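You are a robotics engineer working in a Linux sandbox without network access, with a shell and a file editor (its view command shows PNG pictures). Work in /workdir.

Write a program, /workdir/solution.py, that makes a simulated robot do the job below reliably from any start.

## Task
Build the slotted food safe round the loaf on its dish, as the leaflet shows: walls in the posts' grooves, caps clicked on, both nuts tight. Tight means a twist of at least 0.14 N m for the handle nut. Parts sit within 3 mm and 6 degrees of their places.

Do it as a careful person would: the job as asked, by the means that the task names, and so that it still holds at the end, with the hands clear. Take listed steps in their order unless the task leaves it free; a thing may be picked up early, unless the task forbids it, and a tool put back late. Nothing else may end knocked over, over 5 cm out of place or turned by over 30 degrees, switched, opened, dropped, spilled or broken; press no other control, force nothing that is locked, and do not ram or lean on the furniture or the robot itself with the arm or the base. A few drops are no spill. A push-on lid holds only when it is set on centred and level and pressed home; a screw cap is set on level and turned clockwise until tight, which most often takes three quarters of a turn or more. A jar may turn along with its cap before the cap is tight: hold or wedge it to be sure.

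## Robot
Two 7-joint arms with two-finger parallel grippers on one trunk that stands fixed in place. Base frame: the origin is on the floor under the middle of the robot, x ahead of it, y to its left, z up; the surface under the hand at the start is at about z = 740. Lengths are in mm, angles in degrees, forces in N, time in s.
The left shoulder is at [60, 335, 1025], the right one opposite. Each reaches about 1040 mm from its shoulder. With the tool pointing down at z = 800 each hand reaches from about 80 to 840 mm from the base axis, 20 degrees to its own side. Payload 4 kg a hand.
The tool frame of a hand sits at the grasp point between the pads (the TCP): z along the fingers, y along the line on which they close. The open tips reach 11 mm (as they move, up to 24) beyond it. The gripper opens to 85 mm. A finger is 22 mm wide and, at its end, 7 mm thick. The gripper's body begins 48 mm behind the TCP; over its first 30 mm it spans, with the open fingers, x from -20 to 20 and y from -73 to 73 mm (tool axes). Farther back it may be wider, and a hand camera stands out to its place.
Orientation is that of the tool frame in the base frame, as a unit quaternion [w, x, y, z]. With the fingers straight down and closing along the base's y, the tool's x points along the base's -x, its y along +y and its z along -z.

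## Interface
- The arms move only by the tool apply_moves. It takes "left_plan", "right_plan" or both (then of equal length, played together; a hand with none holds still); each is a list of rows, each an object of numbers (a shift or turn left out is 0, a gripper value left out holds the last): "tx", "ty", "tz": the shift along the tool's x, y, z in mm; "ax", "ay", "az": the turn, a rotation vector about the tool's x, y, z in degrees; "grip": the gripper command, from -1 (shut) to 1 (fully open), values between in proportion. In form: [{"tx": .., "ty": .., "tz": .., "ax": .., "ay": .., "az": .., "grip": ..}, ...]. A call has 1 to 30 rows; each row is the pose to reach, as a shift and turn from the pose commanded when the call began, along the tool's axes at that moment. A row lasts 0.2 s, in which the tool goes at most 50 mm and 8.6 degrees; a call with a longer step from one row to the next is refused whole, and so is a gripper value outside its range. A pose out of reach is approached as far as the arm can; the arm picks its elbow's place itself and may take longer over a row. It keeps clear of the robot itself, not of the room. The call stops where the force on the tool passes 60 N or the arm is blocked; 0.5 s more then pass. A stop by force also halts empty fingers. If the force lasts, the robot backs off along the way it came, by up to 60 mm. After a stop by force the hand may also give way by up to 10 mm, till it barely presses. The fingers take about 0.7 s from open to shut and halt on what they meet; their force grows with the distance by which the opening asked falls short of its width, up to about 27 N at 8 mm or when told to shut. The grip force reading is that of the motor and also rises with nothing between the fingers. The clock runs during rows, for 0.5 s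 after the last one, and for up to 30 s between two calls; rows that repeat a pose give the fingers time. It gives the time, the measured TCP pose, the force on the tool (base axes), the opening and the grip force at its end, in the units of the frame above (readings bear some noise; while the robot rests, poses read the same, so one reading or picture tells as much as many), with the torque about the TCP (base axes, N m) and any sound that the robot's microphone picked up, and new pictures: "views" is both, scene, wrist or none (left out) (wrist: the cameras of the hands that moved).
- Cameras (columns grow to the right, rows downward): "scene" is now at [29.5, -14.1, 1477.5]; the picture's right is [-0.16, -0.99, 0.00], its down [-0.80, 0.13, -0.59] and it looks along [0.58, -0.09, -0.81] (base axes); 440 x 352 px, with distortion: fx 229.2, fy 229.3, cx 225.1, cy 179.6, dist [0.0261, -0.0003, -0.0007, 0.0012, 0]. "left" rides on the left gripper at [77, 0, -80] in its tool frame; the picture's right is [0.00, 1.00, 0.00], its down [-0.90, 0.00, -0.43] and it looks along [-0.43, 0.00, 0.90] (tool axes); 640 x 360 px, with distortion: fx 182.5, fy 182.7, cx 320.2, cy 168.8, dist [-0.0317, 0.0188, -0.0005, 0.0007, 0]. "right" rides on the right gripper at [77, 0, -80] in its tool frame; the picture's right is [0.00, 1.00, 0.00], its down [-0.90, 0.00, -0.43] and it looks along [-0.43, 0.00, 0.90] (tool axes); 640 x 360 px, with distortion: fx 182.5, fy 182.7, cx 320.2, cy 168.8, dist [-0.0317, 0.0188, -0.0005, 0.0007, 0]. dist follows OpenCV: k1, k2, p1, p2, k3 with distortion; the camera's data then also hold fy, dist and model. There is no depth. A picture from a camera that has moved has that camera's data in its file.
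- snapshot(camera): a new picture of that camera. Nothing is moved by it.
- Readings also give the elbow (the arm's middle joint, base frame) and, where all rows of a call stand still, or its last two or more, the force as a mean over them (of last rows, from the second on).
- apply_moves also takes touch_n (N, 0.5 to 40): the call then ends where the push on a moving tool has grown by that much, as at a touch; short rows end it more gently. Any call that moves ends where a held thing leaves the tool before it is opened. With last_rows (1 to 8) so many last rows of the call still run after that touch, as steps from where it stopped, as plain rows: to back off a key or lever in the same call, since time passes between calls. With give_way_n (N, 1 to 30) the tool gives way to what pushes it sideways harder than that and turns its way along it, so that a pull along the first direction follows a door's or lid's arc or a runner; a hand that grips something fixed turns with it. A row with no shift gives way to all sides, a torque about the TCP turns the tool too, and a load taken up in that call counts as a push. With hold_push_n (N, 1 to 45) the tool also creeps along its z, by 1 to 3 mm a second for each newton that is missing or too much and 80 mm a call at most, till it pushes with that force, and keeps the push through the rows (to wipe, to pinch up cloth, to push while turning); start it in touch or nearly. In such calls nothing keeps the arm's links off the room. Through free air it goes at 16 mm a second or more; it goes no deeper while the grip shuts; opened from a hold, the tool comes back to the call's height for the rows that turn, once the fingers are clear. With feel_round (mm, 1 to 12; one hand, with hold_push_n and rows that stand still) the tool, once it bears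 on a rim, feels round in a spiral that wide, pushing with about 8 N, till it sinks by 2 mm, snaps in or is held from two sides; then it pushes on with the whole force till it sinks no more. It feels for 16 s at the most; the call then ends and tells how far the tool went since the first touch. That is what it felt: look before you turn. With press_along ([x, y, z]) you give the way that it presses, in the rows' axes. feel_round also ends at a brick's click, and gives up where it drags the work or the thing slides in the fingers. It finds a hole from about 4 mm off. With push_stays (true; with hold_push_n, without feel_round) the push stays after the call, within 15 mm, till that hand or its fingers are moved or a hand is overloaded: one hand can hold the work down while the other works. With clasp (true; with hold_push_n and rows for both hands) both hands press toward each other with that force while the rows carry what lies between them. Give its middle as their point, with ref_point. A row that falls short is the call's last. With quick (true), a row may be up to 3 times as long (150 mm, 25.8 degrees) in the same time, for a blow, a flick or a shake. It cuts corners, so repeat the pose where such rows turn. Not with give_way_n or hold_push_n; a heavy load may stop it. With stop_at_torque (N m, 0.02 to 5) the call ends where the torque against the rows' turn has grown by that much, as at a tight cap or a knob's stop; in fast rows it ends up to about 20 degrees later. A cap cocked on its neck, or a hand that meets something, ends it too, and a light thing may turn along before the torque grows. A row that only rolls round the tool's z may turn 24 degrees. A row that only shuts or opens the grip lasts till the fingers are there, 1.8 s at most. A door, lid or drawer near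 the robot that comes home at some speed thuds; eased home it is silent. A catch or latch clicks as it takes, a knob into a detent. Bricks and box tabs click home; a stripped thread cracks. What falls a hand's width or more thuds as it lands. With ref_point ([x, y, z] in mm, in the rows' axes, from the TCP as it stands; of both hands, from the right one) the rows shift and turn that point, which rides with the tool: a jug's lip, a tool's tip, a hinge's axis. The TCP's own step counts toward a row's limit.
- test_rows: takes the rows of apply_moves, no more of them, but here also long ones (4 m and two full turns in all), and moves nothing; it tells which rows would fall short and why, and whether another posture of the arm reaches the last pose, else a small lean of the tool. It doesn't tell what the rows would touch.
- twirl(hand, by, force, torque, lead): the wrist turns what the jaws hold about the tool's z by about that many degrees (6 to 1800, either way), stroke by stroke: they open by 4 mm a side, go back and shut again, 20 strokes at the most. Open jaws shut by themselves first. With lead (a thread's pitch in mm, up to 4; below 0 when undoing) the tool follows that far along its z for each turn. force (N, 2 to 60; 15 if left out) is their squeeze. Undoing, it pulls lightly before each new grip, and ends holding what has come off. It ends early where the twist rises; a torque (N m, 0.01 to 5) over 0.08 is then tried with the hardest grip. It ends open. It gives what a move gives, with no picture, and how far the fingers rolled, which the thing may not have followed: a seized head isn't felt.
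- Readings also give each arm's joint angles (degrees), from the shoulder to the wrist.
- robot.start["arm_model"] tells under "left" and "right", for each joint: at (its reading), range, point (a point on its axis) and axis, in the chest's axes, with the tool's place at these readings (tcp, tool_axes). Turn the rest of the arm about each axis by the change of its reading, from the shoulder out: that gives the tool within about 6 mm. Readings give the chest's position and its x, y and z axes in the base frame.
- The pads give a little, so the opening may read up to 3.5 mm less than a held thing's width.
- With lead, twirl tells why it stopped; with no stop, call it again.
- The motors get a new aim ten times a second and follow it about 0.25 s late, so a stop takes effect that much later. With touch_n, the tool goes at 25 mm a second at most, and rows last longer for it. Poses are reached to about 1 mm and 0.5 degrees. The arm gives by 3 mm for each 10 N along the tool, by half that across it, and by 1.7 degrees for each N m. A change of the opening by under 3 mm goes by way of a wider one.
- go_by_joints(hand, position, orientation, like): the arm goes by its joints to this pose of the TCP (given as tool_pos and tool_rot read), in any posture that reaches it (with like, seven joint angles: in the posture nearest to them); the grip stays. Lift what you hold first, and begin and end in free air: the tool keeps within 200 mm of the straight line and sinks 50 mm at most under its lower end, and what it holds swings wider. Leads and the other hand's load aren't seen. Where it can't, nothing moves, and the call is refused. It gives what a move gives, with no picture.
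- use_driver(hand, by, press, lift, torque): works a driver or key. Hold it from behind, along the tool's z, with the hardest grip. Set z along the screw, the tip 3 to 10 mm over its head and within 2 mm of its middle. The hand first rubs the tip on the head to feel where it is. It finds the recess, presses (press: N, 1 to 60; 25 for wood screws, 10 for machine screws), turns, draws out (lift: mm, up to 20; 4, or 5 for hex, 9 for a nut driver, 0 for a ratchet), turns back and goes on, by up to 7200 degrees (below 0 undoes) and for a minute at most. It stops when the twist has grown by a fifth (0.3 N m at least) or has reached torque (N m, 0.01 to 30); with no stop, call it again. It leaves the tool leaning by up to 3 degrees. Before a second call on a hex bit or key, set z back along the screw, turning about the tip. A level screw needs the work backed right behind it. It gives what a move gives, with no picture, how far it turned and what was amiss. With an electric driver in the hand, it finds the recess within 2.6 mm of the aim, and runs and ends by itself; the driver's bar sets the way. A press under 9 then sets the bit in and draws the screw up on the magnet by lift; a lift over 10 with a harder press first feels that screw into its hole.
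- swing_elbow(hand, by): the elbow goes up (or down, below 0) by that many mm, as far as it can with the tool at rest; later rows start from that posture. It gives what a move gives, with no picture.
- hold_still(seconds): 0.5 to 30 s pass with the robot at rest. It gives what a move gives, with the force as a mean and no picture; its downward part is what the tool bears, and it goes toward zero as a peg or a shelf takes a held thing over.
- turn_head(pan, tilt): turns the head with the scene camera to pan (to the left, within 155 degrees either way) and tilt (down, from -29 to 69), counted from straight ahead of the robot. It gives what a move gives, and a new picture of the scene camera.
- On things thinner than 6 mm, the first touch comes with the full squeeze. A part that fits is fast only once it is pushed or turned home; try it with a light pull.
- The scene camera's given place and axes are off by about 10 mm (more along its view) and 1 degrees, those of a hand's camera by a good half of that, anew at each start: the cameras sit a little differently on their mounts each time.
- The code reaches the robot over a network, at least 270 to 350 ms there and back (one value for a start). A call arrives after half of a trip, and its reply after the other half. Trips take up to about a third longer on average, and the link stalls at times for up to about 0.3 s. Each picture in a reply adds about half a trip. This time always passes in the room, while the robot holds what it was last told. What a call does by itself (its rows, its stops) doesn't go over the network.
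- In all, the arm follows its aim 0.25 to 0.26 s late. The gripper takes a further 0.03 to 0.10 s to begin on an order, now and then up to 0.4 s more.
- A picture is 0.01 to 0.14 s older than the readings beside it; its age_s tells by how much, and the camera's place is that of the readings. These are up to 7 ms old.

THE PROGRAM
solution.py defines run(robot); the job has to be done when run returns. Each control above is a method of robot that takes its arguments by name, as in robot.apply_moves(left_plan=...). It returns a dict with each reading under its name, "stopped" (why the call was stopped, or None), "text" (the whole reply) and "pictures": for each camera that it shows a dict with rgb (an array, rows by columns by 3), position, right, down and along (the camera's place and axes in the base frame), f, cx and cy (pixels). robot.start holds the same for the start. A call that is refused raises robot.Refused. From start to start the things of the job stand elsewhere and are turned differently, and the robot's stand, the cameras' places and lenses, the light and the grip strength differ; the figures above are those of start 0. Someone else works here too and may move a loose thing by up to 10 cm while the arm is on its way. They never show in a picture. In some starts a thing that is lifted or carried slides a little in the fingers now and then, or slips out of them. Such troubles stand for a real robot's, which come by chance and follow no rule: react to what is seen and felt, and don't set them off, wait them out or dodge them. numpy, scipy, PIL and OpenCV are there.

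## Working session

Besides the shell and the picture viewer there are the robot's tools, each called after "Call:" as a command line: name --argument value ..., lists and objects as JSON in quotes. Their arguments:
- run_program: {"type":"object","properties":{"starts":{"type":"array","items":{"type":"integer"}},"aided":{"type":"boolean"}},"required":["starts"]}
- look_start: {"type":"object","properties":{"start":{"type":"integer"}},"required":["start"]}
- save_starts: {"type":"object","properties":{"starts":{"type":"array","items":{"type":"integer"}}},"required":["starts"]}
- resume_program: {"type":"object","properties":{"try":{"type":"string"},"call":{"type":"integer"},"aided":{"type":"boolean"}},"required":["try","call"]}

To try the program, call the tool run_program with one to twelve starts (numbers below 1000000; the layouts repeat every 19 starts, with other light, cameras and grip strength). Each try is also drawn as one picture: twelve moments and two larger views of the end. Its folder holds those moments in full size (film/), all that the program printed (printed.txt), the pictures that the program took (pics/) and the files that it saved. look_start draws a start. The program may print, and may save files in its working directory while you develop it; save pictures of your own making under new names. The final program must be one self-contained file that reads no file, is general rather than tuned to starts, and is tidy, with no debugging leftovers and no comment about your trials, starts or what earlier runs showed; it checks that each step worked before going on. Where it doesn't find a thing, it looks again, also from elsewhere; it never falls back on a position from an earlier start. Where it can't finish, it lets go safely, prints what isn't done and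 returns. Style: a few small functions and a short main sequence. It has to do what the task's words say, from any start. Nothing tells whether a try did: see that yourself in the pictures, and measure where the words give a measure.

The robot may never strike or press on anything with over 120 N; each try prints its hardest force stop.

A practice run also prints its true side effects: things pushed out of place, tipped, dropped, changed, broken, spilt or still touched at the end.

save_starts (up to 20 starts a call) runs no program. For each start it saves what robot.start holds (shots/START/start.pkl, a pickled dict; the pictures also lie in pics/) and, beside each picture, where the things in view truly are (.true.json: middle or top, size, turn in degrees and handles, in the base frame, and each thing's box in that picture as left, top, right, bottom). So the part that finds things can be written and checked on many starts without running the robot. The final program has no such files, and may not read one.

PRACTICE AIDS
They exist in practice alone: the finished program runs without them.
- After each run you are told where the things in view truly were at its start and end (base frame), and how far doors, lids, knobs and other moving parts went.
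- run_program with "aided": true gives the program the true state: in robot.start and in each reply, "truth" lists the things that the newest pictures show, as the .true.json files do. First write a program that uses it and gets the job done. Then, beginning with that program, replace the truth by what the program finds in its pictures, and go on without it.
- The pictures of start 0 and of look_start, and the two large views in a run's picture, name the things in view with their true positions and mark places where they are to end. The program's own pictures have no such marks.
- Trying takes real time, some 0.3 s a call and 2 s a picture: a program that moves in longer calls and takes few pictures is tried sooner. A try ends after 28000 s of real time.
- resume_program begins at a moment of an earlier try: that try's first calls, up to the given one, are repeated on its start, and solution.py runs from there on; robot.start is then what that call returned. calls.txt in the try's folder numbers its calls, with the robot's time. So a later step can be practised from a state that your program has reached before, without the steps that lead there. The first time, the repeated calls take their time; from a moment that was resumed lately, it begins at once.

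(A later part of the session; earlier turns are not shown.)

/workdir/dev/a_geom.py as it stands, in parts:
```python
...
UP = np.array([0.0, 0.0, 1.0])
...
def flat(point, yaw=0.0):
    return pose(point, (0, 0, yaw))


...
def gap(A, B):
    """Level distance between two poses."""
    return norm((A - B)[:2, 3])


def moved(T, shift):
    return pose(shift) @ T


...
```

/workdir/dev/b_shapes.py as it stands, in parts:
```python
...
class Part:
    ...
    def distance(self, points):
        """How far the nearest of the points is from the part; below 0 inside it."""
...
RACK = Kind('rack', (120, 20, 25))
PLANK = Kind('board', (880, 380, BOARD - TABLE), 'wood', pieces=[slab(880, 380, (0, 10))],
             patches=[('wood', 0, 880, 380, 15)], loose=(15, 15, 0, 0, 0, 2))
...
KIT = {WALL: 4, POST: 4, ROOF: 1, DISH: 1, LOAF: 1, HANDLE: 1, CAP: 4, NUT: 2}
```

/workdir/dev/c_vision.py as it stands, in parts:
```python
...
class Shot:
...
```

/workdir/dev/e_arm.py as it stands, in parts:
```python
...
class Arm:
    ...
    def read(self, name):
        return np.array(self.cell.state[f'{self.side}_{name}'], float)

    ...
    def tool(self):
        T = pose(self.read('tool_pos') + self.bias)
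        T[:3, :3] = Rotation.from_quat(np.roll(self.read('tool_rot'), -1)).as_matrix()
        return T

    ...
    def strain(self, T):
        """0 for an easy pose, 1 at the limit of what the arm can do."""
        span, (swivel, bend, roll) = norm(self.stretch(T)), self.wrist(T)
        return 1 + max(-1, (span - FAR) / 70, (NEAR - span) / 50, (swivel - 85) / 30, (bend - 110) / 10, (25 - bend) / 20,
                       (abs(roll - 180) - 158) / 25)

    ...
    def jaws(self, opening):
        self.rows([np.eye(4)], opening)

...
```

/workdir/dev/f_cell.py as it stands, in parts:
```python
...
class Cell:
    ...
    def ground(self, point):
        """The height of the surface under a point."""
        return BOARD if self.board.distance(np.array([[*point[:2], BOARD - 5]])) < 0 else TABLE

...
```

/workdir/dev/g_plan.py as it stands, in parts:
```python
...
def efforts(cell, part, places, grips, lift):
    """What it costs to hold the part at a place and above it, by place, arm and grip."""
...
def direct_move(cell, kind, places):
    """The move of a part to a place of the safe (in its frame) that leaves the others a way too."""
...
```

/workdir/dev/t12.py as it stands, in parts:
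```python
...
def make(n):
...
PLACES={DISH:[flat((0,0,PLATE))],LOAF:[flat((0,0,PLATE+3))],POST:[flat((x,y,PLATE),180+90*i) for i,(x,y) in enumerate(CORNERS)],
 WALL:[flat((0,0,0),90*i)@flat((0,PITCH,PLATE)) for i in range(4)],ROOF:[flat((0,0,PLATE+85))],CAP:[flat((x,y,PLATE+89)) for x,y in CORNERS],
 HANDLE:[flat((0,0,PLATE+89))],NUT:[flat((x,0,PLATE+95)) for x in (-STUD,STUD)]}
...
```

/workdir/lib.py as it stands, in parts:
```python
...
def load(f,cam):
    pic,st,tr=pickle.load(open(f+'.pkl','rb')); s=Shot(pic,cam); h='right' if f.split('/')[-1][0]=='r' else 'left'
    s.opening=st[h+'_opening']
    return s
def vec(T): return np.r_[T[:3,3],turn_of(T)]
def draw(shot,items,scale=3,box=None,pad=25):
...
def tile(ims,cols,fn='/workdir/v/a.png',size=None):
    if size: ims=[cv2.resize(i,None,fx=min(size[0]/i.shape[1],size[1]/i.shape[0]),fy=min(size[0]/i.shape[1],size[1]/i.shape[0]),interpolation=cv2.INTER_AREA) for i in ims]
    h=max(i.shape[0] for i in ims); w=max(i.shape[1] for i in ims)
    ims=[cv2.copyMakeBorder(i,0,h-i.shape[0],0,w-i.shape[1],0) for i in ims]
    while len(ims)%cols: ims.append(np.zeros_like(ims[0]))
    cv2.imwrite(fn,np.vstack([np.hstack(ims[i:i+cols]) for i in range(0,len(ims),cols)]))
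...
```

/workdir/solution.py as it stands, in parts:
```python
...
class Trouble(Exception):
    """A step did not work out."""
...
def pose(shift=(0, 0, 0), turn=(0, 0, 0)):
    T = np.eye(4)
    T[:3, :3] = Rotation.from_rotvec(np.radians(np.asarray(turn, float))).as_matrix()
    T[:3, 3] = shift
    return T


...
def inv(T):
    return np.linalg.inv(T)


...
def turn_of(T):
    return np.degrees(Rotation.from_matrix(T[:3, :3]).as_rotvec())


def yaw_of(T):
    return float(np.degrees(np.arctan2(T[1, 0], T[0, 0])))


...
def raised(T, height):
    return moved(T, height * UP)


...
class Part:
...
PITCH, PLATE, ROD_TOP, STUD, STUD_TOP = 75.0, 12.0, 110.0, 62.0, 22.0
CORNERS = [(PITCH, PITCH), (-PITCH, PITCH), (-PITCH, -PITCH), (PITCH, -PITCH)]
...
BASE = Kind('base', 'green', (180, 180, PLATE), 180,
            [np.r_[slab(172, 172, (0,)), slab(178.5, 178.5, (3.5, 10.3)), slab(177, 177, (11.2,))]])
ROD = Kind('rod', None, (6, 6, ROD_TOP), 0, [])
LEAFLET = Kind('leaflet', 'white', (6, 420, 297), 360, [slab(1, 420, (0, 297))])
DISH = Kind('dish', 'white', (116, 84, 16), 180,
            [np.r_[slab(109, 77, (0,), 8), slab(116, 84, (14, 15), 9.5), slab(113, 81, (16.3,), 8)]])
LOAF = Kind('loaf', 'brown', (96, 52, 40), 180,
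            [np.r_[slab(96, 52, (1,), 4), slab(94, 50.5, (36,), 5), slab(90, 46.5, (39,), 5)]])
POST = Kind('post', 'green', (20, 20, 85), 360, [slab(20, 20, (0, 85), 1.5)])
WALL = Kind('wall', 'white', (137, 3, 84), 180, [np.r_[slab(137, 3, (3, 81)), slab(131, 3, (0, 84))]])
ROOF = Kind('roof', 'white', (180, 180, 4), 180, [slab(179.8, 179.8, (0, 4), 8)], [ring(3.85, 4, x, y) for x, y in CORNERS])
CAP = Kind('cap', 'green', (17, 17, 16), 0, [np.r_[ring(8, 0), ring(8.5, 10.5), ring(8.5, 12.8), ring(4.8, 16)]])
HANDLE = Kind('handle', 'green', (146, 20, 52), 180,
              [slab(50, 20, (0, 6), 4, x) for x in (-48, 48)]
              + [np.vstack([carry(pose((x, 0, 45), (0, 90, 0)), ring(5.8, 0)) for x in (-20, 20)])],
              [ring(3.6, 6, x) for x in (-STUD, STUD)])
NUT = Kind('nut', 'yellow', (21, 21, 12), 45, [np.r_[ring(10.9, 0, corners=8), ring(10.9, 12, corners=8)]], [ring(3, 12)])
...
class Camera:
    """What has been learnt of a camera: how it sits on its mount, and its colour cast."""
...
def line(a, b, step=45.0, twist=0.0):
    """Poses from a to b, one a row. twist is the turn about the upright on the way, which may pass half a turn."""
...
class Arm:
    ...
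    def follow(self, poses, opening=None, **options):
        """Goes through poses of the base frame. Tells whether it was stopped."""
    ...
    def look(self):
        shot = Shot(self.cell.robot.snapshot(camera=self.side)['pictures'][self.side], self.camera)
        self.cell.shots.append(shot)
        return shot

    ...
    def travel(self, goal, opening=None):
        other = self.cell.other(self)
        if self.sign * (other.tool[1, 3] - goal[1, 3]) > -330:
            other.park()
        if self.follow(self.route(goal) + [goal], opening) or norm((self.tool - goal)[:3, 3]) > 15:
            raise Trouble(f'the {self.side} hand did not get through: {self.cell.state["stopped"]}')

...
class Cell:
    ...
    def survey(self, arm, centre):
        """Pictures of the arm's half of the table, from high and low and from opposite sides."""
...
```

```bash
cd /workdir && cat > dev/t13.py <<'E'
exec(open('/workdir/dev/t12.py').read().split("if __name__")[0])
for n in map(int,sys.argv[1:]):
    cell=make(n); print('layout',n,cell.base[:2,3].round(),'board',cell.board.at[:2,3].round())
    for kind,places in PLACES.items():
        places=list(places)
        while places:
            m=direct_move(cell,kind,places)
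            if m.cost>3.5:
                t=efforts(cell,m.part,[m.part.at],GRIPS[kind],45)[0].min(1)
                p=efforts(cell,None,[cell.base@m.goal@flat((0,0,0),a) for a in np.arange(0,360,kind.period or 15)],GRIPS[kind],ENTRY[kind]+15).min((0,2))
                st=[min(a.strain(m.part.at@g.tool) for g in GRIPS[kind]) for a in cell.arms]
                print('  ',kind.name,round(m.cost,1),vec(m.part.at).round(),'take',t,'strain',np.array(st),'put',p,'near',[(q.kind.name,round(q.distance(m.part.at[None,:3,3]+5*UP))) for q in cell.parts if q is not m.part and q.distance(m.part.at[None,:3,3]+5*UP)<60])
            m.part.at=cell.base@m.goal; m.part.fitted=True
            places=[p for p in places if gap(p,m.goal)>1]
E
python3 dev/t13.py 0 1 3 4 5 6 8 9 15 17 18
```

```text
layout 0 [ 622. -170.] board [ 561. -170.]
   cap inf [710. -35. 750.   0.   0.   0.] take [inf inf] strain [0.01 0.43] put [2.15  inf] near [('base', 44), ('post', 50), ('rod', 57)]
   nut inf [743. 150. 750.   0.   0.   0.] take [ inf 1.66] strain [2.72 0.84] put [0.73  inf] near []
layout 1 [523. -69.] board [462. -68.]
   cap 3.5 [422. 388. 740.   0.   0.   0.] take [ inf 1.38] strain [1.3  0.54] put [1.54 1.51] near [('rack', 58)]
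   cap 7.7 [618.  54. 750.   0.   0.   0.] take [ inf 5.51] strain [0 0] put [1.48 1.48] near [('base', 34), ('wall', 58), ('wall', 54), ('post', 40), ('rod', 48)]
layout 3 [523. -69.] board [462. -69.]
   cap 4.1 [414.  47. 750.   0.   0.   0.] take [2.61 3.06] strain [0 0] put [1.48 1.48] near [('base', 32), ('wall', 57), ('wall', 58), ('post', 40), ('rod', 49)]
   nut inf [262. 213. 740.   0.   0.   0.] take [inf inf] strain [0.   2.01] put [0.73 1.2 ] near [('rack', 48)]
layout 4 [472. -20.] board [412. -20.]
   cap 4.1 [345.  13. 750.   0.   0.   0.] take [2.61 2.87] strain [0.01 0.11] put [1.48 1.48] near [('base', 37), ('wall', 51), ('post', 54), ('nut', 38)]
   nut inf [212. 175. 740.   0.   0.   0.] take [inf inf] strain [0.07 2.13] put [0.73 0.73] near []
   nut inf [355.  61. 750.   0.   0.   0.] take [inf inf] strain [0.26 0.81] put [0.73 0.73] near [('base', 28), ('wall', 50), ('wall', 44), ('post', 33), ('rod', 40)]
layout 5 [ 522. -170.] board [ 462. -169.]
   nut inf [433. 279. 740.   0.   0.   0.] take [inf inf] strain [0.99 1.05] put [0.73  inf] near [('rack', 50), ('rack', 52)]
layout 6 [572. -70.] board [511. -70.]
   nut inf [611. 382. 740.   0.   0.   0.] take [inf inf] strain [3.62 0.  ] put [0.73 2.71] near []
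layout 8 [572. -19.] board [511. -19.]
   cap inf [650.  98. 750.   0.   0.   0.] take [inf inf] strain [0.19 0.  ] put [1.51 3.04] near [('base', 27), ('wall', 49), ('wall', 42), ('post', 33), ('rod', 39)]
layout 9 [473. -70.] board [412. -70.]
   handle inf [484.  51. 750.   1.  -1. 176.] take [inf inf] strain [0 0] put [0. 0.] near [('base', 32), ('wall', 46)]
   nut inf [382. 395. 740.   0.   0.   0.] take [inf inf] strain [2.1  1.39] put [0.73 0.73] near []
layout 15 [522. -70.] board [461. -70.]
   handle 3.8 [383.   3. 749.   1.   1.  98.] take [3.16  inf] strain [0 0] put [0.   0.01] near [('base', 49), ('post', 54)]
   nut inf [777. 281. 740.   0.   0.   0.] take [inf inf] strain [4.21 1.01] put [0.73 0.73] near []
layout 17 [522. -20.] board [461. -20.]
   handle inf [389.  57. 749.   1.   1.  89.] take [inf inf] strain [0 0] put [0. 0.] near [('base', 42), ('wall', 57), ('post', 48), ('rod', 54)]
   nut inf [636. -79. 750.   0.   0.   0.] take [inf inf] strain [0.   0.89] put [0.73 0.73] near [('base', 24), ('wall', 39), ('wall', 48), ('post', 31), ('rod', 38)]
layout 18 [ 473. -121.] board [ 412. -121.]
   cap 3.8 [473.  -4. 750.   0.   0.   0.] take [2.29 2.29] strain [0 0] put [1.49 1.49] near [('base', 27), ('wall', 41), ('dish', 59)]
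   nut inf [214. -88. 740.   0.   0.   0.] take [inf inf] strain [1.61 0.61] put [0.73 1.32] near []
```

```bash
cd /workdir && cat > dev/h_steps.py <<'E'


# ---------------------------------------------------------------- taking and putting

PLACES = {DISH: [flat((0, 0, PLATE))],
          LOAF: [flat((0, 0, PLATE + 3))],
          POST: [flat((x, y, PLATE), 180 + 90 * i) for i, (x, y) in enumerate(CORNERS)],
          WALL: [flat((0, 0, 0), 90 * i) @ flat((0, PITCH, PLATE)) for i in range(4)],
          ROOF: [flat((0, 0, PLATE + 85))],
          CAP: [flat((x, y, PLATE + 89)) for x, y in CORNERS],
          HANDLE: [flat((0, 0, PLATE + 89))],
          NUT: [flat((x, 0, PLATE + 95)) for x in (-STUD, STUD)]}


def take(cell, move):
    arm, part, grip = move.arm, move.part, move.grip
    arm.travel(raised(part.at @ grip.tool, 45), grip.gape)
    shot = arm.look()
    part.at, share = fit([shot], part.kind, part.at, np.minimum(part.kind.loose, (4, 4, 0.5, 3, 3, 20)), (12, 8, 5, 3, 2, 1.5))
    goal = part.at @ grip.tool
    arm.go(raised(goal, 8), 15)
    if arm.follow(line(arm.tool, goal, 4) + [goal], touch_n=6):
        raise Trouble(f'the fingers met something at the {part.kind.name}')
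    arm.jaws(grip.width - 4 if part.kind is LOAF else 0)
    if abs(arm.opening - grip.width + 1) > 3:
        raise Trouble(f'the fingers missed the {part.kind.name}')
    arm.held, arm.in_hand = part, pose((0, 0, 0)) @ inv(grip.tool)
    arm.in_hand[[0, 2], 3] += (inv(arm.tool) @ goal)[[0, 2], 3]
    arm.go(raised(arm.tool, 30), 10)


def look_in_hand(arm):
    shot = arm.look()
    T, share = fit([shot], arm.held.kind, shot.tool @ arm.in_hand, (2, 0.5, 1, 0.5, 3, 0.5), frame=shot.tool)
    arm.in_hand = inv(shot.tool) @ T
    return shot


def put(cell, move):
    arm, part = move.arm, move.part
    entry = ENTRY[part.kind]
    arm.travel(raised(arm.base @ move.goal @ inv(arm.in_hand), entry + 15))
    shot = look_in_hand(arm)
    fit([shot], BASE, arm.base, (1, 1, 0, 0, 0, 1))
    goal = arm.base @ move.goal @ inv(arm.in_hand)
    arm.follow(line(arm.tool, raised(goal, entry + 4), 10) + [raised(goal, entry + 4)])
    poses = line(arm.tool, raised(goal, max(entry - 8, 5)), 2)
    poses += line(poses[-1], raised(goal, 5), 5) + line(raised(goal, 5), raised(goal, -4), 2)
    arm.follow(poses, touch_n=6)
    height = (arm.tool - goal)[2, 3]
    if height > 2.5:
        raise Trouble(f'the {part.kind.name} stands {height:.1f} mm too high')
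    arm.jaws(move.grip.gape)
    part.at, part.fitted, arm.held = cell.base @ move.goal, True, None
    arm.go(raised(arm.tool, 45), 15)
    fit([arm.look()], part.kind, arm.base @ move.goal, np.minimum(part.kind.loose, (2, 2, 0.5, 1, 1, 5)))


def vacant(cell, kind):
    return [place for place in PLACES[kind]
            if not any(part.kind is kind and part.fitted and gap(part.at, cell.base @ place) < 10 for part in cell.parts)]
E
cat > dev/harness.py <<'E'


# ================================================================ development harness
import pickle, base64, time, traceback
np.set_printoptions(precision=2, suppress=True, linewidth=200)
KINDS = {k.name: k for k in [BASE, LEAFLET, PLANK, ROD, RACK, *KIT]}
LOG = []
def log(*a):
    LOG.append(' '.join(f'{x:.2f}' if isinstance(x, float) else str(x) for x in a))
def vec(T): return np.r_[T[:3, 3], turn_of(T)]
class Spy:
    def __init__(s, robot, n=0): s.r, s.n, s.pics, s.cell = robot, n, [], None
    def __getattr__(s, name):
        f = getattr(s.r, name)
        if not callable(f) or name == 'Refused': return f
        def g(**k):
            r = f(**k); s.n += 1
            if name == 'snapshot':
                log(f'#{s.n} look', k['camera'])
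                s.pics.append((s.n, k['camera'], r['pictures'][k['camera']], r.get('truth'), dump(s.cell) if s.cell else None))
                return r
            side = k.get('hand') or ('left' if 'left_plan' in k else 'right')
            o = {a: b for a, b in k.items() if not a.endswith('_plan') and a not in ('hand', 'position', 'orientation', 'like')}
            rows = k.get(side + '_plan')
            if side + '_tool_pos' in r:
                log(f'#{s.n} t{r["time_s"]:.0f}', name[:5], side[0], len(rows) if rows else '', o or '', np.array(r[side + '_tool_pos']), 'F', np.array(r[side + '_force']),
                    'M', np.array(r[side + '_wrist_torque']), 'op', r[side + '_opening'], r[side + '_grasp_force'], r['stopped'] or '',
                    *[f'{a}={r[a]}' for a in r if a not in STD and not a.startswith(('left_', 'right_'))])
            if name not in ('apply_moves', 'go_by_joints') or 'feel_round' in k: log('   TEXT', ' | '.join(l for l in r['text'].split('\n') if not l.startswith(('left_', 'right_', 'chest', 'head', 'time_s'))))
            return r
        return g
STD = {'stopped', 'text', 'time_s', 'chest position', 'chest axes', 'head pan, tilt', 'pictures', 'truth'}
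_fit = fit
def fit(shots, kind, T, *a, **k):
    R, share = _fit(shots, kind, T, *a, **k)
    if len(shots) < 4: log('   fit', kind.name, 'share', share, 'shift', (R - T)[:3, 3], 'turn', turn_of(R @ inv(T)), 'at', R[:3, 3], 'yaw', yaw_of(R))
    return R, share
def plain(cell, v):
    if isinstance(v, Part): return ('part', cell.parts.index(v)) if v in cell.parts else ('newpart', {**v.__dict__, 'kind': v.kind.name})
    if isinstance(v, Camera): return ('camera', dict(v.__dict__))
    return ('v', v)
def dump(cell):
    return pickle.dumps(dict(parts=[{**p.__dict__, 'kind': p.kind.name} for p in cell.parts], n=cell.robot.n,
        cell={a: plain(cell, b) for a, b in cell.__dict__.items() if a not in ('robot', 'state', 'arms', 'parts')},
        arms=[{a: plain(cell, b) for a, b in arm.__dict__.items() if a != 'cell'} for arm in cell.arms]))
def restore(robot, blob):
    d = pickle.loads(blob); cell = Cell.__new__(Cell); cell.robot, cell.state = robot, robot.start
    mk = lambda p: Part(**{**p, 'kind': KINDS[p['kind']]})
    cell.parts = [mk(p) for p in d['parts']]
    def un(t):
        if t[0] == 'part': return cell.parts[t[1]]
        if t[0] == 'newpart': return mk(t[1])
        if t[0] == 'camera':
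            c = Camera(); c.__dict__.update(t[1]); return c
        return t[1]
    cell.__dict__.update({a: un(b) for a, b in d['cell'].items()})
    cell.arms = []
    for a in d['arms']:
        arm = Arm.__new__(Arm); arm.cell = cell; arm.__dict__.update({x: un(y) for x, y in a.items()}); cell.arms.append(arm)
    robot.n = d['n']
    return cell
CKS = {}
def ck(cell, tag):
    CKS[cell.robot.n] = (tag, dump(cell)); log('== CK', cell.robot.n, tag, f'wall {time.time() - T0:.0f} cpu {time.process_time():.0f}')
def run(robot):
    global T0
    T0 = time.time(); spy = Spy(robot)
    cell = restore(spy, base64.b64decode(CK)) if CK else Cell(spy)
    spy.cell = cell
    try: experiment(cell)
    except Exception as e:
        log(traceback.format_exc()); print('EXC', repr(e))
    finally:
        ck(cell, 'end')
        open('log.txt', 'w').write('\n'.join(LOG) + '\n'); pickle.dump(CKS, open('ck.pkl', 'wb')); pickle.dump(spy.pics, open('pics.pkl', 'wb'))
E
cat > build.py <<'E'
import sys,glob,pickle,base64
# build.py EXPERIMENT [RUN CALL]
src=''.join(open(f).read() for f in sorted(glob.glob('/workdir/dev/[a-h]_*.py')))
if sys.argv[1]!='final':
    ck=None
    if len(sys.argv)>2:
        tag,blob=pickle.load(open(f'/workdir/runs/{sys.argv[2]}/ck.pkl','rb'))[int(sys.argv[3])]; ck=base64.b64encode(blob).decode(); print('from',tag)
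    src+=open('/workdir/dev/harness.py').read()+f'CK = {ck!r}\n'+open(f'/workdir/dev/{sys.argv[1]}.py').read()
compile(src,'s','exec'); open('/workdir/solution.py','w').write(src)
E
cat > dev/x1.py <<'E'
def experiment(cell):
    if not CK:
        cell.survey()
        for p in cell.parts:
            if p.kind in (CAP,NUT): p.at=flat((*p.at[:2,3],cell.ground(p.at[:3,3])))
        ck(cell,'survey')
    for kind in PLACES:
        while vacant(cell,kind):
            m=direct_move(cell,kind,vacant(cell,kind))
            log('MOVE',kind.name,m.arm.side,m.cost,vec(m.part.at),'->',vec(m.goal),'lean',m.grip.cost*25)
            take(cell,m); put(cell,m); ck(cell,kind.name)
E
python3 build.py x1
```

```text
(no output)
```

Call:
run_program --starts '[10]' --aided true

```text
start 10: the program ran to its end; ended at 96 s after 37 calls; force stops 0; side effects: fs dish is still touched; picture: runs/011_start10/film.png
truly, at the start (base frame, mm): cake dish middle [317.0, -230.0, 758.0], turned -14.0 degrees; carrot cake loaf middle [349.0, -479.0, 770.0], turned -68.0 degrees; corner post middle [337.0, 30.0, 792.0], turned -90.0 degrees; corner post middle [337.0, -28.0, 792.0], turned -180.0 degrees; corner post middle [337.0, -86.0, 792.0], turned 90.0 degrees; corner post middle [337.0, -144.0, 792.0], turned 0.0 degrees; slotted wall middle [319.0, 270.0, 792.0], turned -90.0 degrees; slotted wall middle [364.0, 270.0, 792.0], turned -90.0 degrees; slotted wall middle [409.0, 270.0, 792.0], turned -90.0 degrees; slotted wall middle [454.0, 270.0, 792.0], turned -90.0 degrees; slotted roof middle [535.0, -314.0, 761.0], turned 23.0 degrees; bow handle middle [537.0, 348.0, 776.0], turned -56.0 degrees; rod cap middle [509.0, 238.0, 758.0], turned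 6.0 degrees; rod cap middle [404.0, 382.0, 748.0], turned -136.0 degrees; rod cap middle [683.0, 192.0, 748.0], turned 96.0 degrees; rod cap middle [713.0, 296.0, 748.0], turned -26.0 degrees
truly, at the end (base frame, mm): cake dish middle [523.0, -68.0, 774.0], turned -90.0 degrees; carrot cake loaf middle [349.0, -479.0, 770.0], turned -68.0 degrees; corner post middle [337.0, 30.0, 792.0], turned -90.0 degrees; corner post middle [337.0, -28.0, 792.0], turned -180.0 degrees; corner post middle [337.0, -86.0, 792.0], turned 90.0 degrees; corner post middle [337.0, -144.0, 792.0], turned 0.0 degrees; slotted wall middle [319.0, 270.0, 792.0], turned -90.0 degrees; slotted wall middle [364.0, 270.0, 792.0], turned -90.0 degrees; slotted wall middle [409.0, 270.0, 792.0], turned -90.0 degrees; slotted wall middle [454.0, 270.0, 792.0], turned -90.0 degrees; slotted roof middle [535.0, -314.0, 761.0], turned 23.0 degrees; bow handle middle [537.0, 348.0, 776.0], turned -56.0 degrees; handle nut middle [536.0, 191.0, 756.0], turned -116.0 degrees; handle nut middle [625.0, 290.0, 756.0], turned -160.0 degrees; food safe base middle [522.0, -70.0, 805.0], turned -90.0 degrees; food safe board middle [462.0, -70.0, 760.0], turned -90.0 degrees
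EXC Trouble('the dish stands 3.2 mm too high')
```

```bash
cd /workdir && tail -n +27 runs/011_start10/log.txt; cat > dev/show.py <<'E'
exec(open('/workdir/lib.py').read()); exec(open('/workdir/dev/harness.py').read())
import sys
class Rb: start={}; n=0
def shots_of(run):
    out={}
    for n,side,pic,truth,blob in pickle.load(open(f'/workdir/runs/{run}/pics.pkl','rb')):
        cell=restore(Rb(),blob); arm=cell.arms[side=='left']; s=Shot(pic,arm.camera); s.cell,s.arm,s.truth=cell,arm,truth; out[n]=s
    return out
if __name__=='__main__':
    S=shots_of(sys.argv[1]); ims=[]
    for n in map(int,sys.argv[2:]):
        s=S[n]; items=[(s.arm.held.kind,s.tool@s.arm.in_hand)] if s.arm.held else []
        ims.append(draw(s,items,2)[:,240:1040])
    tile(ims,2 if len(ims)>1 else 1)
E
python3 dev/show.py 011_start10 28 35
```

```text
#27 look left
== CK 27 survey wall 74 cpu 15
MOVE dish left 1.25 [ 316.29 -229.98  750.15    0.      0.    165.88] -> [  0.   0.  12.   0.   0. 180.] lean 0.00
#28 t80 apply l 25  [ 304.5 -268.8  827.5] F [-0.4  0.4  0.2] M [ 0.01  0.02 -0.03] op 17.40 0.10  left joints allow a turn about the tool's z of=[250.0, -140.0]
#29 look left
   fit dish share 0.77 shift [ 1.34  0.64 -0.19] turn [ 0.    0.   -0.11] at [ 317.63 -229.33  749.95] yaw 165.77
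#30 t82 apply l 3  [ 307.5 -267.5  788.2] F [-0.4 -0.3  1.1] M [ 0.01 -0.01 -0.01] op 17.40 0.00  left joints allow a turn about the tool's z of=[250.0, -140.0]
#31 t83 apply l 4 {'touch_n': 6} [ 307.5 -267.8  780.6] F [ 0.2 -0.5 -0.1] M [ 0.02  0.   -0.03] op 17.40 0.10  left joints allow a turn about the tool's z of=[250.0, -140.0]
#32 t85 apply l 1  [ 307.4 -267.8  780.8] F [-0.4  1.   0.6] M [ 0.03 -0.04 -0.02] op 3.90 35.40  left joints allow a turn about the tool's z of=[250.0, -140.0]
#33 t86 apply l 3  [ 308.6 -268.3  810.7] F [ 0.   0.4 -1.2] M [-0.06  0.03  0.01] op 3.90 35.30  left joints allow a turn about the tool's z of=[250.0, -140.0]
#34 t91 apply l 18  [482.2 -67.3 811.5] F [-0.1  0.2 -0.3] M [0.03 0.05 0.  ] op 3.90 35.60  left joints allow a turn about the tool's z of=[170.0, -260.0]
#35 look left
   fit dish share 0.69 shift [ 0.11 -0.88 -0.12] turn [0.15 0.59 0.04] at [522.21 -67.8  780.74] yaw 90.45
   fit base share 0.70 shift [-0.27 -0.42  0.  ] turn [0.   0.   0.01] at [522.06 -69.76 750.  ] yaw -90.00
#36 t93 apply l 3  [481.9 -68.7 800.5] F [-0.6  0.2 -1.5] M [0.02 0.07 0.01] op 3.90 35.00  left joints allow a turn about the tool's z of=[170.0, -260.0]
#37 t95 apply l 8 {'touch_n': 6} [482.5 -68.1 795.7] F [-0.2 -0.1 -0.2] M [ 0.11  0.01 -0.01] op 3.90 35.70 stopped in row 7 (left hand): the force on the tool changed by as much as was asked; the commanded pose now lies on the row's line, as far along as the tool got left joints allow a turn about the tool's z of=[170.0, -260.0] stopped in row 7 (left hand)=the force on the tool changed by as much as was asked; the commanded pose now lies on the row's line, as far along as the tool got
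Traceback (most recent call last):
  File "solution.py", line 870, in run
    try: experiment(cell)
         ~~~~~~~~~~^^^^^^
  File "solution.py", line 887, in experiment
    take(cell,m); put(cell,m); ck(cell,kind.name)
                  ~~~^^^^^^^^
  File "solution.py", line 791, in put
    raise Trouble(f'the {part.kind.name} stands {height:.1f} mm too high')
<run_path>.Trouble: the dish stands 3.2 mm too high

== CK 37 end wall 113 cpu 16Traceback (most recent call last):
  File "/workdir/dev/show.py", line 12, in <module>
    s=S[n]; items=[(s.arm.held.kind,s.tool@s.arm.in_hand)] if s.arm.held else []
      ~^^^
KeyError: 28
```

```bash
cd /workdir && sed -i "s/if a not in STD and not a.startswith(('left_', 'right_'))/if a not in STD and not a.startswith(('left', 'right', 'stopped'))/; s/r\['stopped'\] or ''/(r['stopped'] or '').replace('the force on the tool changed by as much as was asked; the commanded pose now lies on the row\\\\'s line, as far along as the tool got', 'TOUCH')/" dev/harness.py && grep -n TOUCH dev/harness.py | cut -c1-200; python3 dev/show.py 011_start10 29 35
```

```text
27:                    'M', np.array(r[side + '_wrist_torque']), 'op', r[side + '_opening'], r[side + '_grasp_force'], (r['stopped'] or '').replace('the force on the tool changed by as much as was ask
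```

View /workdir/v/a.png

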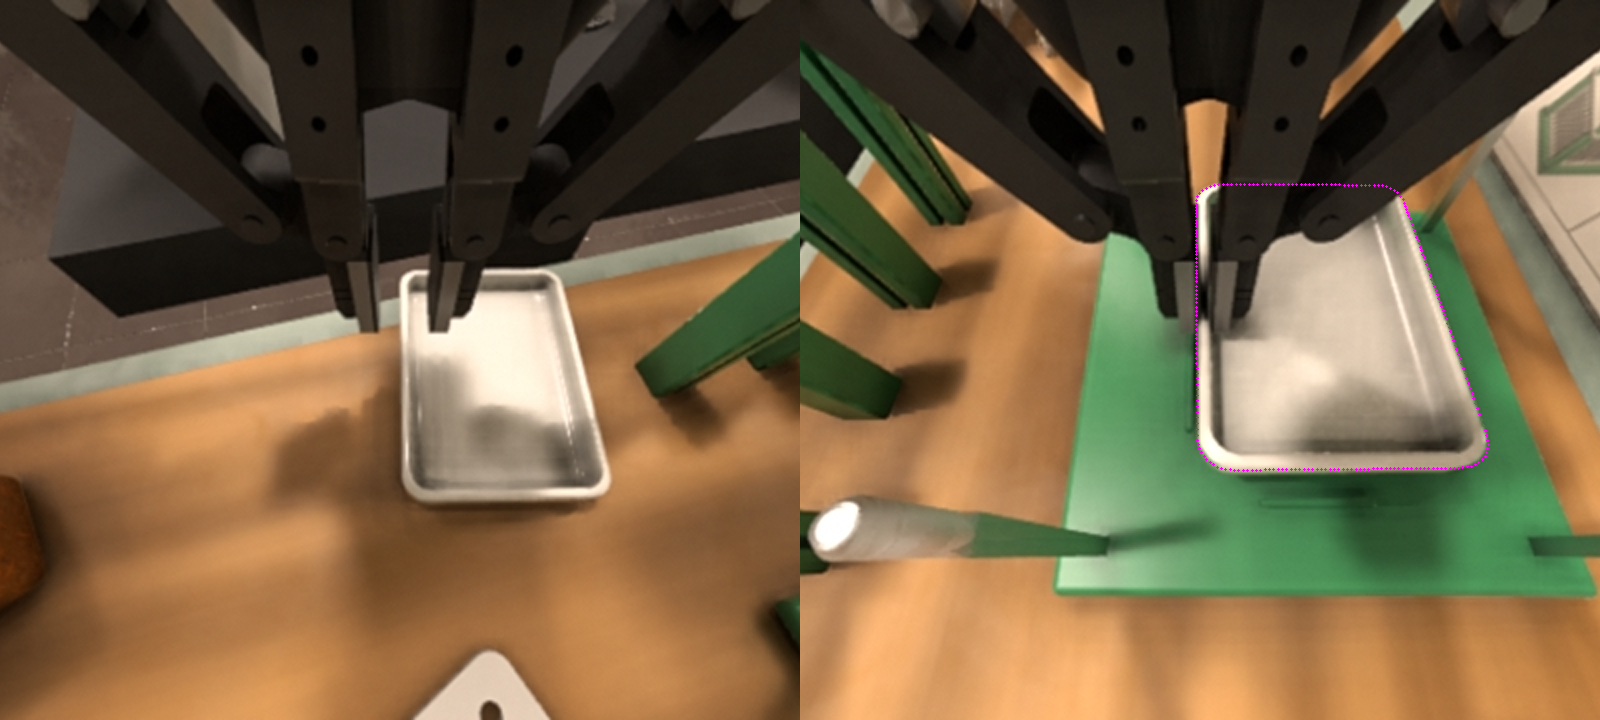

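View /workdir/runs/011_start10/film.png

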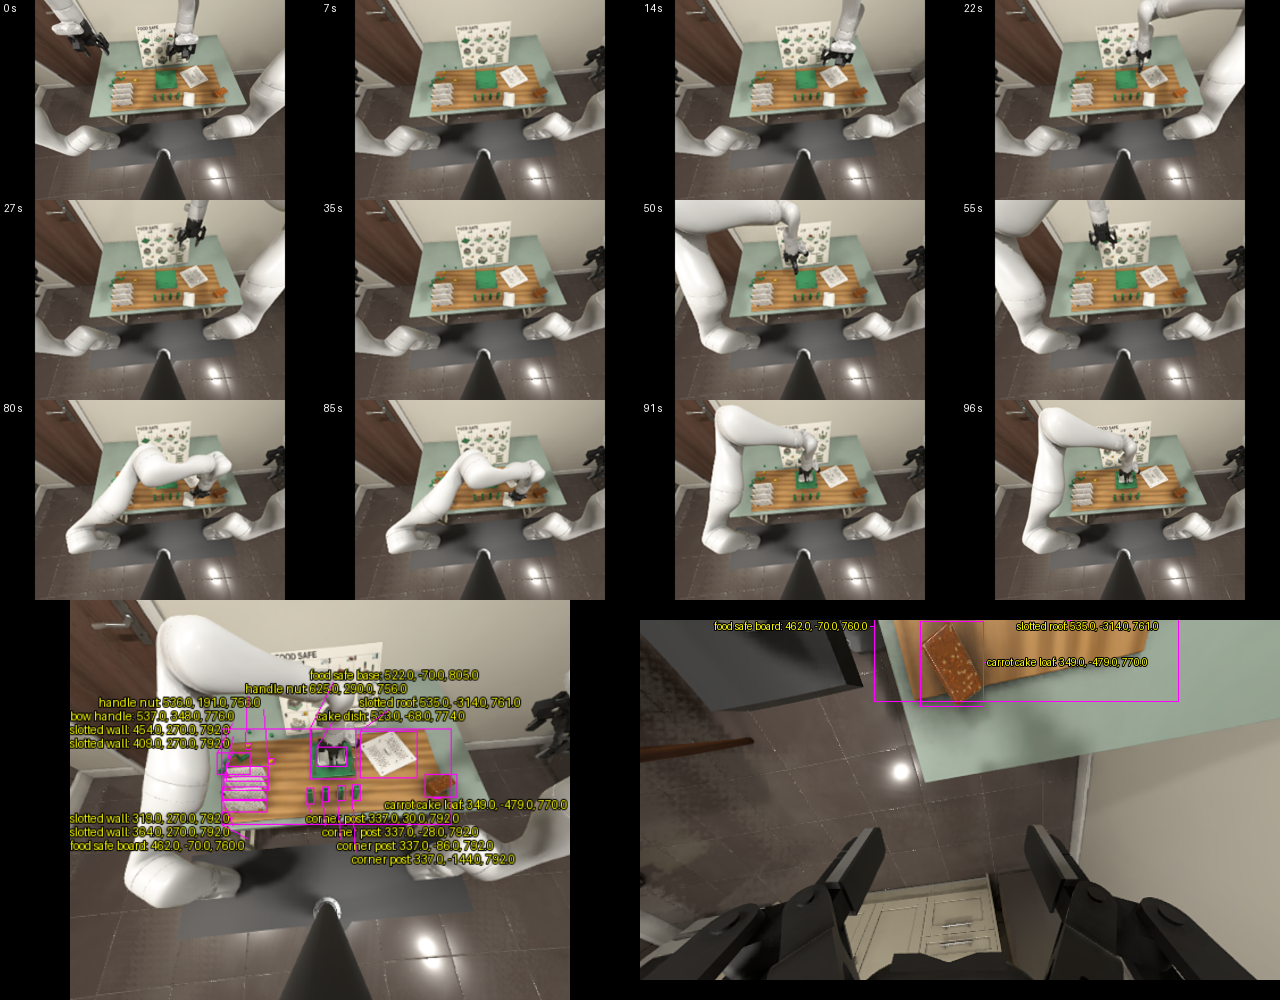

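```bash
cd /workdir && cat > /tmp/q.py <<'E'
exec(open('/workdir/dev/show.py').read().split("if __name__")[0])
S=shots_of('011_start10'); s=S[35]
im=cv2.resize(bgr(s),None,fx=5,fy=5,interpolation=cv2.INTER_CUBIC)
im=(255*(im/255.)**0.7).astype(np.uint8)
cv2.imwrite('v/a.png',im[950:1550,580:2600])
print([ (t['name'],t['centre'],t['yaw'],t['tilt']) for t in (s.truth if isinstance(s.truth,list) else s.truth['things'])])
for a in s.cell.arms: print(vec(a.base),vec(a.camera.mount),a.bias)
E
python3 /tmp/q.py
```

```text
[('cake dish', [522.0, -67.0, 789.0], -89.0, 1), ('carrot cake loaf', [349.0, -479.0, 770.0], -68.0, 0), ('corner post', [337.0, 30.0, 792.0], -90.0, 0), ('corner post', [337.0, -28.0, 792.0], -180.0, 0), ('corner post', [337.0, -86.0, 792.0], 90.0, 0), ('corner post', [337.0, -144.0, 792.0], 0.0, 0), ('slotted wall', [319.0, 270.0, 792.0], -90.0, 3), ('slotted wall', [364.0, 270.0, 792.0], -90.0, 3), ('slotted wall', [409.0, 270.0, 792.0], -90.0, 3), ('slotted wall', [454.0, 270.0, 792.0], -90.0, 3), ('slotted roof', [535.0, -314.0, 761.0], 23.0, 0), ('bow handle', [537.0, 348.0, 776.0], -56.0, 0), ('rod cap', [509.0, 238.0, 758.0], 6.0, 0), ('rod cap', [404.0, 382.0, 748.0], -136.0, 0), ('rod cap', [683.0, 192.0, 748.0], 96.0, 0), ('handle nut', [536.0, 191.0, 756.0], -116.0, 0)]
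[521.87 -69.94 750.     0.     0.   -89.83] [ 3.55  0.8   7.37 -0.17  0.25  0.61] [-0.17  0.02  0.16]
[522.33 -69.34 750.    -0.    -0.   -90.01] [ 2.4   0.43 -5.54  0.46 -0.19  0.26] [-0.03  0.39  0.02]
```

View /workdir/v/a.png

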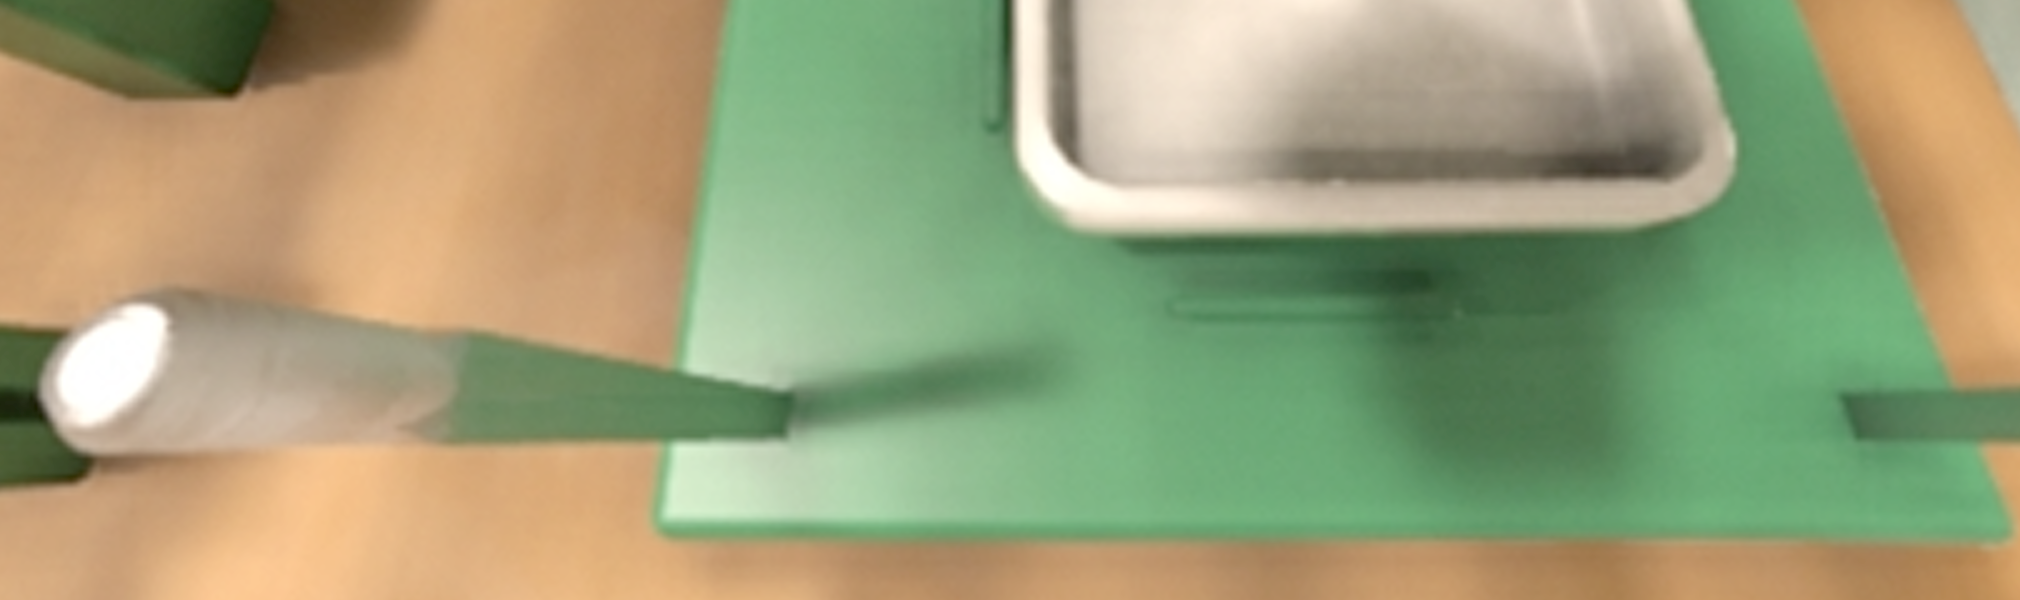

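```bash
cd /workdir && python3 - <<'E'
s=open('dev/h_steps.py').read()
a=s.index('def put'); b=s.index('def vacant')
s=s[:a]+'''def lower(arm, goal, entry):
    """Lowers the hand toward the goal till it touches. Tells how far above the goal that is."""
    poses = line(arm.tool, raised(goal, max(entry - 8, 5)), 2) if (arm.tool - goal)[2, 3] > entry - 8 else [arm.tool]
    poses += line(poses[-1], raised(goal, 5), 5) + line(raised(goal, 5), raised(goal, -4), 2)
    arm.follow(poses, touch_n=6)
    return (arm.tool - goal)[2, 3]


def feel(arm, push, width):
    arm.rows([np.eye(4)] * 3, hold_push_n=push, feel_round=width, press_along=(-arm.tool[2, :3]).tolist())


def put(cell, move):
    arm, part = move.arm, move.part
    entry = ENTRY[part.kind]
    arm.travel(raised(arm.base @ move.goal @ inv(arm.in_hand), entry + 15))
    shot = look_in_hand(arm)
    base, _ = fit([shot], BASE, arm.base, (1, 1, 0, 0, 0, 0.3))
    goal = base @ move.goal @ inv(arm.in_hand)
    arm.follow(line(arm.tool, raised(goal, entry + 8), 10) + [raised(goal, entry + 8)])
    arm.follow([raised(goal, entry + 3)] * 2)
    height = lower(arm, goal, entry)
    log('HEIGHT', height, 'off', (arm.tool - goal)[:2, 3])
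    if height > 2:
        feel(arm, 10, 3)
        height = (arm.tool - goal)[2, 3]
        log('FELT', height, 'off', (arm.tool - goal)[:2, 3])
        if height > 3 and part.kind is not NUT:
            height = lower(arm, moved(goal, (*(arm.tool - goal)[:2, 3], 0)), entry)
    if height > 2:
        raise Trouble(f'the {part.kind.name} stands {height:.1f} mm too high')
    arm.jaws(move.grip.gape)
    part.at, part.fitted, arm.held = cell.base @ move.goal, True, None
    arm.go(raised(arm.tool, 45), 15)
    fit([arm.look()], part.kind, base @ move.goal, np.minimum(part.kind.loose, (2, 2, 0.5, 1, 1, 5)))


'''+s[b:]
open('dev/h_steps.py','w').write(s)
E
python3 build.py x1 011_start10 27
```

```text
from survey
```

Call:
resume_program --try "011_start10" --call 27 --aided true

```text
start 10: the program ran to its end; ended at 516 s after 213 calls; force stops 0; side effects: fs board is still touched; picture: runs/012_start10/film.png
truly, at the start (base frame, mm): cake dish middle [317.0, -230.0, 758.0], turned -14.0 degrees; carrot cake loaf middle [349.0, -479.0, 770.0], turned -68.0 degrees; corner post middle [337.0, 30.0, 792.0], turned -90.0 degrees; corner post middle [337.0, -28.0, 792.0], turned -180.0 degrees; corner post middle [337.0, -86.0, 792.0], turned 90.0 degrees; corner post middle [337.0, -144.0, 792.0], turned 0.0 degrees; slotted wall middle [319.0, 270.0, 792.0], turned -90.0 degrees; slotted wall middle [364.0, 270.0, 792.0], turned -90.0 degrees; slotted wall middle [409.0, 270.0, 792.0], turned -90.0 degrees; slotted wall middle [454.0, 270.0, 792.0], turned -90.0 degrees; slotted roof middle [535.0, -314.0, 761.0], turned 23.0 degrees; bow handle middle [537.0, 348.0, 776.0], turned -56.0 degrees; rod cap middle [509.0, 238.0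, 758.0], turned 6.0 degrees; rod cap middle [404.0, 382.0, 748.0], turned -136.0 degrees; rod cap middle [683.0, 192.0, 748.0], turned 96.0 degrees; rod cap middle [713.0, 296.0, 748.0], turned -26.0 degrees
truly, at the end (base frame, mm): carrot cake loaf middle [522.0, -70.0, 786.0], turned 90.0 degrees; corner post middle [447.0, 4.0, 804.0], turned -90.0 degrees; corner post middle [447.0, -145.0, 804.0], turned 2.0 degrees; slotted wall middle [597.0, -69.0, 804.0], turned -90.0 degrees; slotted wall middle [448.0, -71.0, 804.0], turned -90.0 degrees; slotted roof middle [522.0, -70.0, 858.0], turned -90.0 degrees; bow handle middle [537.0, 348.0, 776.0], turned -56.0 degrees; rod cap middle [404.0, 382.0, 748.0], turned -136.0 degrees; rod cap middle [447.0, -145.0, 861.0], turned -116.0 degrees; handle nut middle [536.0, 191.0, 756.0], turned -116.0 degrees; handle nut middle [625.0, 290.0, 756.0], turned -160.0 degrees
EXC Trouble('the fingers met something at the cap')
```

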